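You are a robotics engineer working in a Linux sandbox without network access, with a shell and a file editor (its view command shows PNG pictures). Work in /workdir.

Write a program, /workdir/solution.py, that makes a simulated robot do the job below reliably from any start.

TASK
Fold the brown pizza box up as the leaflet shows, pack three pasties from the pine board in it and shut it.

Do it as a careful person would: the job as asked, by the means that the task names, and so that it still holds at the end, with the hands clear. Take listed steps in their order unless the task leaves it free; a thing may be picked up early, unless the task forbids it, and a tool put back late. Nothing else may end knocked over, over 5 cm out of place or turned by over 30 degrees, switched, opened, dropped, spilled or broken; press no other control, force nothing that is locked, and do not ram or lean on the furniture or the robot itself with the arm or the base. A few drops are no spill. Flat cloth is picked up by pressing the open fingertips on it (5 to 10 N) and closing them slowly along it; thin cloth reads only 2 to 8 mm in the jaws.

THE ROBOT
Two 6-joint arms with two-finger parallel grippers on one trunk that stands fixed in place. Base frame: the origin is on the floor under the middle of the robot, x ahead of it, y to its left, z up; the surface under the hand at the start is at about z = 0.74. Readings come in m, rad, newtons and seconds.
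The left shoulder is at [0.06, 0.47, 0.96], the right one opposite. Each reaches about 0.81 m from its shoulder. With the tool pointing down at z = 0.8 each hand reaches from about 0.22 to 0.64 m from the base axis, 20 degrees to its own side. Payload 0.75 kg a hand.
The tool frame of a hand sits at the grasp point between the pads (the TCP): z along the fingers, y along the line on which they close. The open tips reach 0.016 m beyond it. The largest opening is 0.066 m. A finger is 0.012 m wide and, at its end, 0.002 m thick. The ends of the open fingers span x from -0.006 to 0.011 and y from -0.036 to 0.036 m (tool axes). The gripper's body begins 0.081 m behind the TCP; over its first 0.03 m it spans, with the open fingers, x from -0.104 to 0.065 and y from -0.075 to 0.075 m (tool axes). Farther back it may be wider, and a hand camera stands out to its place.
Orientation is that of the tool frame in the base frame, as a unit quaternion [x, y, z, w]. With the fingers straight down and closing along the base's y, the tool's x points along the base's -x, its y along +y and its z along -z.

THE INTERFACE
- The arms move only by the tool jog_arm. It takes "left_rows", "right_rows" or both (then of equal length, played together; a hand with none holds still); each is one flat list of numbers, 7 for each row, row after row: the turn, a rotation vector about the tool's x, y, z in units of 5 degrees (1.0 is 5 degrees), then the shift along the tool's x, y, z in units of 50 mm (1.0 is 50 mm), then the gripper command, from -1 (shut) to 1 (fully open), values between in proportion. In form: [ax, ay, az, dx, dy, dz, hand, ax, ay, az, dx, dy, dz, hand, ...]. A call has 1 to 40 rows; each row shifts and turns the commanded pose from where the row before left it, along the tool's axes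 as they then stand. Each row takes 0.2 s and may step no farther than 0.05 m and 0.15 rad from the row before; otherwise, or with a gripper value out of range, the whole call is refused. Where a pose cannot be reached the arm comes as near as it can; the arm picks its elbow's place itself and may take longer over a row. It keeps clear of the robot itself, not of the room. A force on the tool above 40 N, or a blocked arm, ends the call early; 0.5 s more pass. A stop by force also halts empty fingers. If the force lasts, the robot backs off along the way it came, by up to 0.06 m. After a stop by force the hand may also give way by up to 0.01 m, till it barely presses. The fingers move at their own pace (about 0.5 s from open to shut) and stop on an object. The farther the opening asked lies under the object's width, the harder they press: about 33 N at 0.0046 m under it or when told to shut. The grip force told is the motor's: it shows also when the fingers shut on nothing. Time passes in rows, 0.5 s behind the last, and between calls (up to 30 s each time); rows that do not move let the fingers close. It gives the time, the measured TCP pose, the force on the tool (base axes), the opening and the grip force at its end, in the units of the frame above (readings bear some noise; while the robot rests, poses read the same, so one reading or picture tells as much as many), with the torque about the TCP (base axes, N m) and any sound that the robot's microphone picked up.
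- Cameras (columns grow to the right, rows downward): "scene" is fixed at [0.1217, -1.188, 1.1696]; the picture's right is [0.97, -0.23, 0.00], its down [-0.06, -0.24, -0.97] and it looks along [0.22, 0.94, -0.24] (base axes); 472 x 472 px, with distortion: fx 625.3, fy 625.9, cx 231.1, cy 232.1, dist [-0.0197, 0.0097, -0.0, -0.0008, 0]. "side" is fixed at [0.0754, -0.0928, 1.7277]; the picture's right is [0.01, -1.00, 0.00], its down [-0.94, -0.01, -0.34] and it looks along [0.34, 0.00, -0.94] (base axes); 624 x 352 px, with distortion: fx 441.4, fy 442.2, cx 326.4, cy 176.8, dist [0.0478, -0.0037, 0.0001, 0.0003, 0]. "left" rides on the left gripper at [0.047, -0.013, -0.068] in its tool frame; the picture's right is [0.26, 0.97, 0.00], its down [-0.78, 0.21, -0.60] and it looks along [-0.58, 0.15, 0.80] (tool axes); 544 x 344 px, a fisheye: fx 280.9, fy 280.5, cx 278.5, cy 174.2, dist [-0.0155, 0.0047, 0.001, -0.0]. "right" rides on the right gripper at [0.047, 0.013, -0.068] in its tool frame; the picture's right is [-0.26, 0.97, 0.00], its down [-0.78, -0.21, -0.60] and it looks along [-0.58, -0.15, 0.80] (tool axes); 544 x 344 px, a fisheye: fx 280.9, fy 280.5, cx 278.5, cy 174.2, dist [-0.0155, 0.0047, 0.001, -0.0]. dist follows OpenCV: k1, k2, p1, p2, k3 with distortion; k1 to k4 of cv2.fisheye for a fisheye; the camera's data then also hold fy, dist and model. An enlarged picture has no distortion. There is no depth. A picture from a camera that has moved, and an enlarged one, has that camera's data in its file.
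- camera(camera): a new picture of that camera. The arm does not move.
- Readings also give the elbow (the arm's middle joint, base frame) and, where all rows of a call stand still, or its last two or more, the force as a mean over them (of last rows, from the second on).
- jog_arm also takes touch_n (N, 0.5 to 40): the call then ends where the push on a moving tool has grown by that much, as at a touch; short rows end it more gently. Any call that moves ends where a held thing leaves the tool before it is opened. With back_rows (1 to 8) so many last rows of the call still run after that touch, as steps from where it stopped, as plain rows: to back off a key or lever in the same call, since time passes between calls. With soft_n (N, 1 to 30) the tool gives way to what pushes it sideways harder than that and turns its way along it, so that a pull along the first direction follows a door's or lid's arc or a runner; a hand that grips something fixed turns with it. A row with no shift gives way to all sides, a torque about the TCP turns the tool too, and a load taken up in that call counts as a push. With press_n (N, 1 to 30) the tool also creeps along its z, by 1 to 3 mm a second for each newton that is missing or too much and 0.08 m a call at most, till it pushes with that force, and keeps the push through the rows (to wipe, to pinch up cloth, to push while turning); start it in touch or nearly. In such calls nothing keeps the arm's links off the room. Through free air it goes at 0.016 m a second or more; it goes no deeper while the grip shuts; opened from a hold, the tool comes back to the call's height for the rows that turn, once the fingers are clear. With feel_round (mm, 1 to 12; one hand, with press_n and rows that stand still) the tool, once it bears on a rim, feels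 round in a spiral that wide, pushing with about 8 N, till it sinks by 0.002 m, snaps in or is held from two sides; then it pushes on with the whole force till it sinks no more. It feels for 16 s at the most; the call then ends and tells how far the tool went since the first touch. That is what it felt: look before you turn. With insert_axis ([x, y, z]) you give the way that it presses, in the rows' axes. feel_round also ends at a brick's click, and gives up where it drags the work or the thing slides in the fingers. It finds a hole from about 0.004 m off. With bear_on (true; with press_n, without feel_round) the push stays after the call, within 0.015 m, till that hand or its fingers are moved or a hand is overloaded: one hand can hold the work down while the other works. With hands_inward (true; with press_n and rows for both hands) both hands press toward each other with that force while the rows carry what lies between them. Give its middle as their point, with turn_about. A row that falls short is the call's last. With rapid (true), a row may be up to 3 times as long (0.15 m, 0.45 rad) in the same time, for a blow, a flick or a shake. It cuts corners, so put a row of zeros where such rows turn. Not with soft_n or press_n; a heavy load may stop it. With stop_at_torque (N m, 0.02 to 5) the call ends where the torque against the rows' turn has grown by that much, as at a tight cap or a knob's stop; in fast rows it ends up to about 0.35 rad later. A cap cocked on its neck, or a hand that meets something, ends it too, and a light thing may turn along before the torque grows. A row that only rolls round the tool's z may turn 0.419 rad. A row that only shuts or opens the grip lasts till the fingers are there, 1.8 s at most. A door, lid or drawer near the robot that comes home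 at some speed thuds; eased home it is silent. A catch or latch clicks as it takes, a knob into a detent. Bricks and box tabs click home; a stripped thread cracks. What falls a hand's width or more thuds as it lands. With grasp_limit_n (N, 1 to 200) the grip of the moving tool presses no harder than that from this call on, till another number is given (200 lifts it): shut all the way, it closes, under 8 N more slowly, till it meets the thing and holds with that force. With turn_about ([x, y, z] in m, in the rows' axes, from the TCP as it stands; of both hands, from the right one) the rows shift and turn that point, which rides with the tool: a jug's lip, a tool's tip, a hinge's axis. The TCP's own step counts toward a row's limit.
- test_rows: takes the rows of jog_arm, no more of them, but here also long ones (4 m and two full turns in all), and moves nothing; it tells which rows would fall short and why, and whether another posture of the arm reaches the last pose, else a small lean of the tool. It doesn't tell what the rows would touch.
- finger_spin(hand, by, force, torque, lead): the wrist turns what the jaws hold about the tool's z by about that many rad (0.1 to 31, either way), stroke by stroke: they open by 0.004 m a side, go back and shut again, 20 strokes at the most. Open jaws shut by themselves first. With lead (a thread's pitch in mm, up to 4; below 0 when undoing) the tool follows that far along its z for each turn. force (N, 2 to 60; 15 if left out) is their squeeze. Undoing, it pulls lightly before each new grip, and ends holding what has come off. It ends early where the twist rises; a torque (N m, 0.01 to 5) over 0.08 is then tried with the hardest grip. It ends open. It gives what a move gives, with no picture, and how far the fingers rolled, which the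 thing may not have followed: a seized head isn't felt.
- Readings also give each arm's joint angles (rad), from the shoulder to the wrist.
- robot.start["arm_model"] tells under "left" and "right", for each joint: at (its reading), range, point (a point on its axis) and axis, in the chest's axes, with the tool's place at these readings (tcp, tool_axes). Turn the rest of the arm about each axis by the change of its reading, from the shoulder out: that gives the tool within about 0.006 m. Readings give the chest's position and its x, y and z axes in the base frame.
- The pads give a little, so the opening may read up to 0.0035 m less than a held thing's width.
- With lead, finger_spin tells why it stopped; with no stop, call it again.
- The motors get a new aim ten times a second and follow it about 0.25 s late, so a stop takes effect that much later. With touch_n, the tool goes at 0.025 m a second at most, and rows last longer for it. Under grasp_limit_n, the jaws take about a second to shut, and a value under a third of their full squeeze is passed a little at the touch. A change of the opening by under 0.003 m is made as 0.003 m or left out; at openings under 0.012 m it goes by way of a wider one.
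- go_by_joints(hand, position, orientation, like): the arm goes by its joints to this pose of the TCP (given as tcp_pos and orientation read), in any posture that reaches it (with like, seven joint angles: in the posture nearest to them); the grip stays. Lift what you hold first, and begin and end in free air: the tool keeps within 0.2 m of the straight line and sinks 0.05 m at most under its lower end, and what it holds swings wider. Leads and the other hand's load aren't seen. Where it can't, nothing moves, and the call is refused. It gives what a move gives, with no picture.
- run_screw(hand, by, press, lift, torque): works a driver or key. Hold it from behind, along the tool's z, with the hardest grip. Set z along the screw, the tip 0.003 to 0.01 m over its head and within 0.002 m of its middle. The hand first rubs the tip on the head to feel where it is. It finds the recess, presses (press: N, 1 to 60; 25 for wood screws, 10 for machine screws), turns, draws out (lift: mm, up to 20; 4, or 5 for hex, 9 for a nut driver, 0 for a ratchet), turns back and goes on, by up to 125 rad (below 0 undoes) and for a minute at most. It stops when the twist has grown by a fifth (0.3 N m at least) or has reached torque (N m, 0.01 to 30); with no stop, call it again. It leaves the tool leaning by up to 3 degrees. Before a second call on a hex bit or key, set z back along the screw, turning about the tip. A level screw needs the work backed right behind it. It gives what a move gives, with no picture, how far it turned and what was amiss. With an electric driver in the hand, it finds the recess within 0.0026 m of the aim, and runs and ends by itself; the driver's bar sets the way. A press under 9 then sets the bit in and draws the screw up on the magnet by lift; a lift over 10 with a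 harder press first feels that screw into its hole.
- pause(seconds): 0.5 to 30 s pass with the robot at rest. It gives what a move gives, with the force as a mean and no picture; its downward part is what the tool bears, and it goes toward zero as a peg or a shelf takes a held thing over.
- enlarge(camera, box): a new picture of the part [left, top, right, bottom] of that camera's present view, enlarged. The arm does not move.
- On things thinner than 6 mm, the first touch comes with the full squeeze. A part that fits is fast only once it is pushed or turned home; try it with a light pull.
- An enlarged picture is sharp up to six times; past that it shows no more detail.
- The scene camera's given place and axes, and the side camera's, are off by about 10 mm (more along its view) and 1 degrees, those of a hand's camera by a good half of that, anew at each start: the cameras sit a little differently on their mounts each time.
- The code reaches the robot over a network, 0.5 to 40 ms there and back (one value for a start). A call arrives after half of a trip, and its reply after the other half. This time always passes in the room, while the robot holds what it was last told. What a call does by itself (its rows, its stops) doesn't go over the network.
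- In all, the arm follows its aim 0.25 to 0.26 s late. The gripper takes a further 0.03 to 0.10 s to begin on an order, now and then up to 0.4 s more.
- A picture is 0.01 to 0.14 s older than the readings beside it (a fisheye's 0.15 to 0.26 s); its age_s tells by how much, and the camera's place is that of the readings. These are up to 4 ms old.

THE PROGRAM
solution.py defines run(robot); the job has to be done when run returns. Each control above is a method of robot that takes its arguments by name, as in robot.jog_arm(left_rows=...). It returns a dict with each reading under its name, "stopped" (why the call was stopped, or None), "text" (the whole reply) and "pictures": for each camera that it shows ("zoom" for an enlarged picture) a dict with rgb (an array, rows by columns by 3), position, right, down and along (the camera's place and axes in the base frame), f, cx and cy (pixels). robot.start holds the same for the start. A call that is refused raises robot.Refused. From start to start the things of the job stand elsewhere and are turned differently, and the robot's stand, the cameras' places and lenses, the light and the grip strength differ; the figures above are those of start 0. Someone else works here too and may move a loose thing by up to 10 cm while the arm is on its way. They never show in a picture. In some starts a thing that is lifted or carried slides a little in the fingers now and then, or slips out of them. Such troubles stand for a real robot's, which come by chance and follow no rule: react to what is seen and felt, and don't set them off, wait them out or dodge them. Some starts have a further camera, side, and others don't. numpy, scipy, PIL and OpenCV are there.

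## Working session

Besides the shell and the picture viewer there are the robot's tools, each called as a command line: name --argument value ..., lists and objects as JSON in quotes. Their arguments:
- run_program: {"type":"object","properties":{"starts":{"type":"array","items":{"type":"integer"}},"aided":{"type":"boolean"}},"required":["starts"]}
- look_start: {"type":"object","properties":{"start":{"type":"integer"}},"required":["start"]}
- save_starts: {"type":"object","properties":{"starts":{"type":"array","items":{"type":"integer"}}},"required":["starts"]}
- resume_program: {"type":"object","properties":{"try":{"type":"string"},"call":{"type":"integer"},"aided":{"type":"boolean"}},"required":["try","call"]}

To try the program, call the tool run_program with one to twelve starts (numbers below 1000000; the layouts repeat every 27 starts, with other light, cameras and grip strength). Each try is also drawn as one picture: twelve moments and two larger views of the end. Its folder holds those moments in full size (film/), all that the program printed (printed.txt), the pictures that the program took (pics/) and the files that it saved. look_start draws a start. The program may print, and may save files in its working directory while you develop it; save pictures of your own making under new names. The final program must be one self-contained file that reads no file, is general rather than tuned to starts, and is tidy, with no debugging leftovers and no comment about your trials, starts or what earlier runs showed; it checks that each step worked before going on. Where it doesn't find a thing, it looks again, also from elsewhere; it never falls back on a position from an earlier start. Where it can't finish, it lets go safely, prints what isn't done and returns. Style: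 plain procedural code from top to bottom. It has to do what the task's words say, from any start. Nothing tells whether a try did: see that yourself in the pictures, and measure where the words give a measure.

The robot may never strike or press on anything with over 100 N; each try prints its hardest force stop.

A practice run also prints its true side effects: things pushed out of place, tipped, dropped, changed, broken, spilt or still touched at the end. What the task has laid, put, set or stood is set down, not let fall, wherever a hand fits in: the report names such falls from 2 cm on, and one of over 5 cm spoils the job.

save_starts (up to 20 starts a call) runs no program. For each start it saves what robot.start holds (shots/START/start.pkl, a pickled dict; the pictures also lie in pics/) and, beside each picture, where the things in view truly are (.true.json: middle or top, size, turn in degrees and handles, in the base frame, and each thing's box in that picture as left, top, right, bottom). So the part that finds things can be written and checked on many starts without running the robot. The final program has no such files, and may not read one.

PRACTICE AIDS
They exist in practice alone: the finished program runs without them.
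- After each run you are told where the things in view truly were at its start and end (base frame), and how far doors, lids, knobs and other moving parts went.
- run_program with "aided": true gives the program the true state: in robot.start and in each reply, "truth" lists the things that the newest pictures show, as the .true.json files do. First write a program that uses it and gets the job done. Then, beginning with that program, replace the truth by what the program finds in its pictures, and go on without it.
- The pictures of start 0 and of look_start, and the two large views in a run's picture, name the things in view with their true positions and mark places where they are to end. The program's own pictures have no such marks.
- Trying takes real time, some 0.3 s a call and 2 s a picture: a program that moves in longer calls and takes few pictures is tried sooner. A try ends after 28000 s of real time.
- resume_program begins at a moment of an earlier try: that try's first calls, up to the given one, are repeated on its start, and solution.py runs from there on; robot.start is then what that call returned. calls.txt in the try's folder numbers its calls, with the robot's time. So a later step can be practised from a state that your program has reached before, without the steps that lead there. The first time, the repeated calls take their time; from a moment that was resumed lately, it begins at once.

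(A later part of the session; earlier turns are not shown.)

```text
truly, parts that move: brown pizza box left side turns from 90 (shut) to 0 (open) degrees: 0 at the start, 0 to 147.2 on the way, 89.4 at the end; brown pizza box left back ear turns from 90 (shut) to 0 (open) degrees: 0 at the start, -30.4 to 167.7 on the way, 89.4 at the end; brown pizza box back wall turns from 90 (shut) to 0 (open) degrees: -0 at the start, -0.5 to 90.5 on the way, 87.5 at the end; brown pizza box left front ear turns from 90 (shut) to 0 (open) degrees: -0 at the start, -28.7 to 156.2 on the way, 89.6 at the end; brown pizza box front wall turns from 90 (shut) to 0 (open) degrees: -0 at the start, -0 to 90.5 on the way, 89.4 at the end; brown pizza box right side turns from 90 (shut) to 0 (open) degrees: 0 at the start, 0 to 145.9 on the way, 89.4 at the end; brown pizza box wall top turns from 90 (shut) to 0 (open) degrees: -0 at the start, -0 to 97.5 on the way, 89.6 at the end; brown pizza box right back ear turns from 90 (shut) to 0 (open) degrees: 0 at the start, -27.1 to 167.3 on the way, 89.4 at the end
The box is folded, packed and shut.

start 530: the program ran to its end; ended at 747 s after 399 calls; force stops 0; side effects: none; picture: runs/101_start530/film.png
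truly, at the start (base frame, m): brown pizza box middle [0.398, 0.023, 0.741], turned 18.0 degrees; pasty middle [0.471, -0.305, 0.764], turned -99.0 degrees; brown pizza box inside top [0.397, 0.024, 0.743], turned 18.0 degrees; pasty middle [0.551, -0.311, 0.764], turned -91.0 degrees; pasty middle [0.391, -0.299, 0.764], turned -88.0 degrees; brown pizza box left side middle [0.287, -0.012, 0.741], turned to 0.0 degrees (shut 90.0, open 0.0); brown pizza box left back ear middle [0.251, 0.102, 0.741], turned to 0.0 degrees (shut 90.0, open 0.0); brown pizza box left front ear middle [0.325, -0.129, 0.741], turned to -0.0 degrees (shut 90.0, open 0.0); brown pizza box back wall middle [0.361, 0.138, 0.741], turned to -0.0 degrees (shut 90.0, open 0.0); brown pizza box front wall middle [0.434, -0.093, 0.741], turned to -0.0 degrees (shut 90.0, open 0.0); pine board middle [0.471, -0.305, 0.746], turned -94.0 degrees; brown pizza box wall top middle [0.442, -0.119, 0.741], turned to -0.0 degrees (shut 90.0, open 0.0); brown pizza box inner wall middle [0.451, -0.144, 0.741], turned to 0.0 degrees (shut 90.0, open 0.0); brown pizza box left lid wing middle [0.224, 0.219, 0.741], turned to 0.0 degrees (shut 90.0, open 0.0); brown pizza box right side middle [0.508, 0.058, 0.741], turned to 0.0 degrees (shut 90.0, open 0.0); brown pizza box lid middle [0.326, 0.248, 0.741], turned to 0.0 degrees (shut 90.0, open 0.0)
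truly, at the end (base frame, m): brown pizza box middle [0.373, -0.059, 0.741], turned -1.0 degrees; pasty middle [0.372, 0.002, 0.755], turned 179.0 degrees; brown pizza box inside top [0.373, -0.057, 0.743], turned -1.0 degrees; pasty middle [0.338, -0.085, 0.755], turned -91.0 degrees; pasty middle [0.405, -0.085, 0.755], turned -91.0 degrees; brown pizza box wall top middle [0.372, -0.152, 0.79], turned to 89.6 degrees (shut 90.0, open 0.0); brown pizza box front wall middle [0.372, -0.155, 0.766], turned to 89.4 degrees (shut 90.0, open 0.0); brown pizza box lid flap middle [0.372, -0.144, 0.768], turned to 87.3 degrees (shut 90.0, open 0.0); brown pizza box inner wall middle [0.372, -0.148, 0.766], turned to 89.6 degrees (shut 90.0, open 0.0); brown pizza box left front ear middle [0.309, -0.151, 0.766], turned to 89.6 degrees (shut 90.0, open 0.0); brown pizza box right front ear middle [0.434, -0.153, 0.766], turned to 89.6 degrees (shut 90.0, open 0.0); brown pizza box lid middle [0.373, -0.052, 0.789], turned to 92.5 degrees (shut 90.0, open 0.0); brown pizza box left lid wing middle [0.288, -0.054, 0.77], turned to 95.4 degrees (shut 90.0, open 0.0); brown pizza box left side middle [0.281, -0.058, 0.766], turned to 89.2 degrees (shut 90.0, open 0.0); brown pizza box right lid wing middle [0.458, -0.056, 0.77], turned to 95.6 degrees (shut 90.0, open 0.0); brown pizza box right side middle [0.465, -0.059, 0.766], turned to 89.2 degrees (shut 90.0, open 0.0)
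truly, parts that move: brown pizza box left side turns from 90 (shut) to 0 (open) degrees: 0 at the start, 0 to 145.1 on the way, 89.2 at the end; brown pizza box left back ear turns from 90 (shut) to 0 (open) degrees: 0 at the start, -24.8 to 168.1 on the way, 89.4 at the end; brown pizza box left front ear turns from 90 (shut) to 0 (open) degrees: -0 at the start, -23.7 to 155.7 on the way, 89.6 at the end; brown pizza box back wall turns from 90 (shut) to 0 (open) degrees: -0 at the start, -0.2 to 90.5 on the way, 88 at the end; brown pizza box front wall turns from 90 (shut) to 0 (open) degrees: -0 at the start, -0 to 90.6 on the way, 89.4 at the end; brown pizza box wall top turns from 90 (shut) to 0 (open) degrees: -0 at the start, -0 to 98.1 on the way, 89.6 at the end; brown pizza box inner wall turns from 90 (shut) to 0 (open) degrees: 0 at the start, 0 to 110.3 on the way, 89.6 at the end; brown pizza box left lid wing turns from 90 (shut) to 0 (open) degrees: 0 at the start, -0.2 to 172 on the way, 95.4 at the end
The box is folded, packed and shut.
```

```bash
cd /workdir; cmp solution.py runs/101_start514/solution.py && echo same; python - <<'E'
import glob,cv2,numpy as np
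t=[]
for d in sorted(glob.glob('runs/101_start*')):
    im=cv2.imread(sorted(glob.glob(d+'/film/*.png'))[-1]); h,w=im.shape[:2]
    c=cv2.resize(im[int(.3*h):int(.8*h),int(.25*w):int(.75*w)],(300,300),interpolation=cv2.INTER_CUBIC)
    cv2.putText(c,d[-3:],(5,20),0,.7,(0,0,255),2); t.append(c)
cv2.imwrite('ends.png',np.vstack([np.hstack(t[i:i+4]) for i in (0,4,8)]))
E
```

```text
same
```

View /workdir/ends.png

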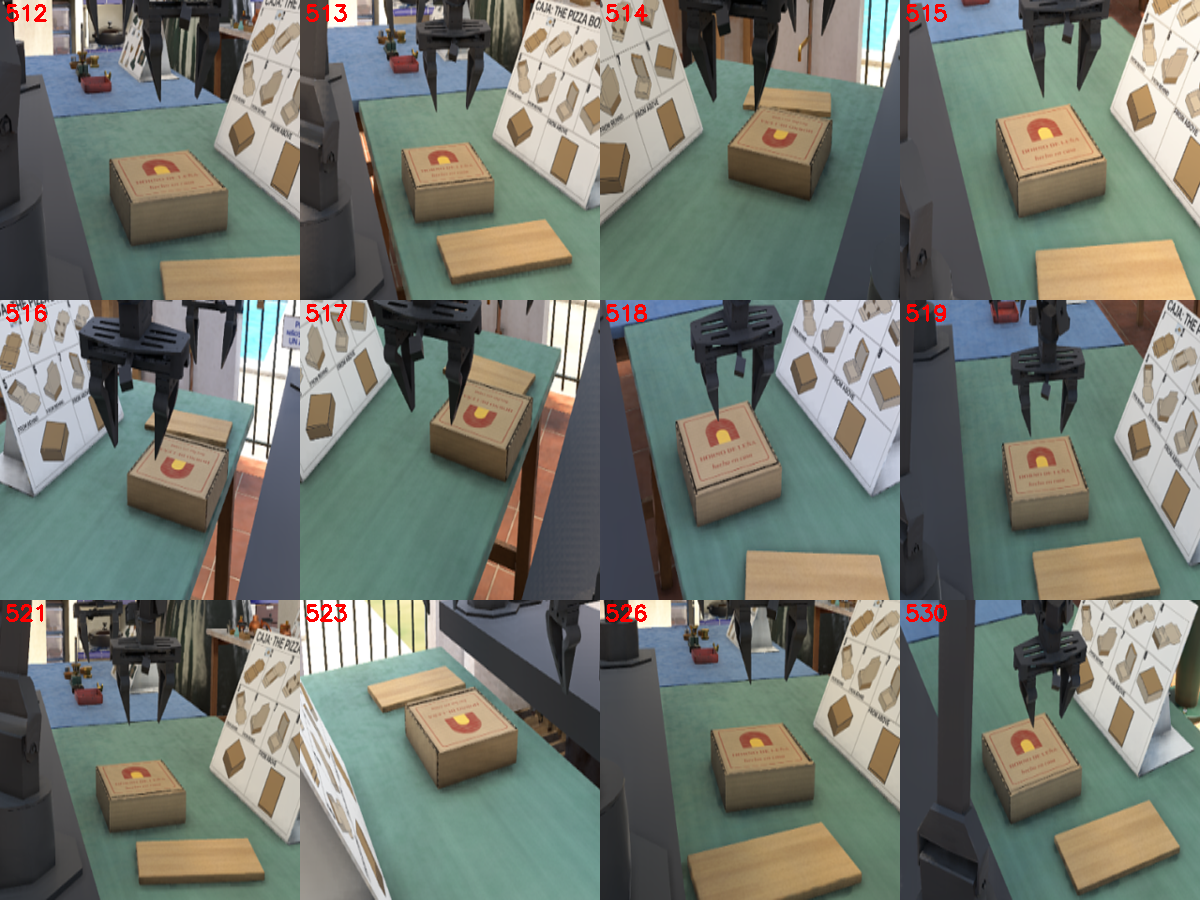

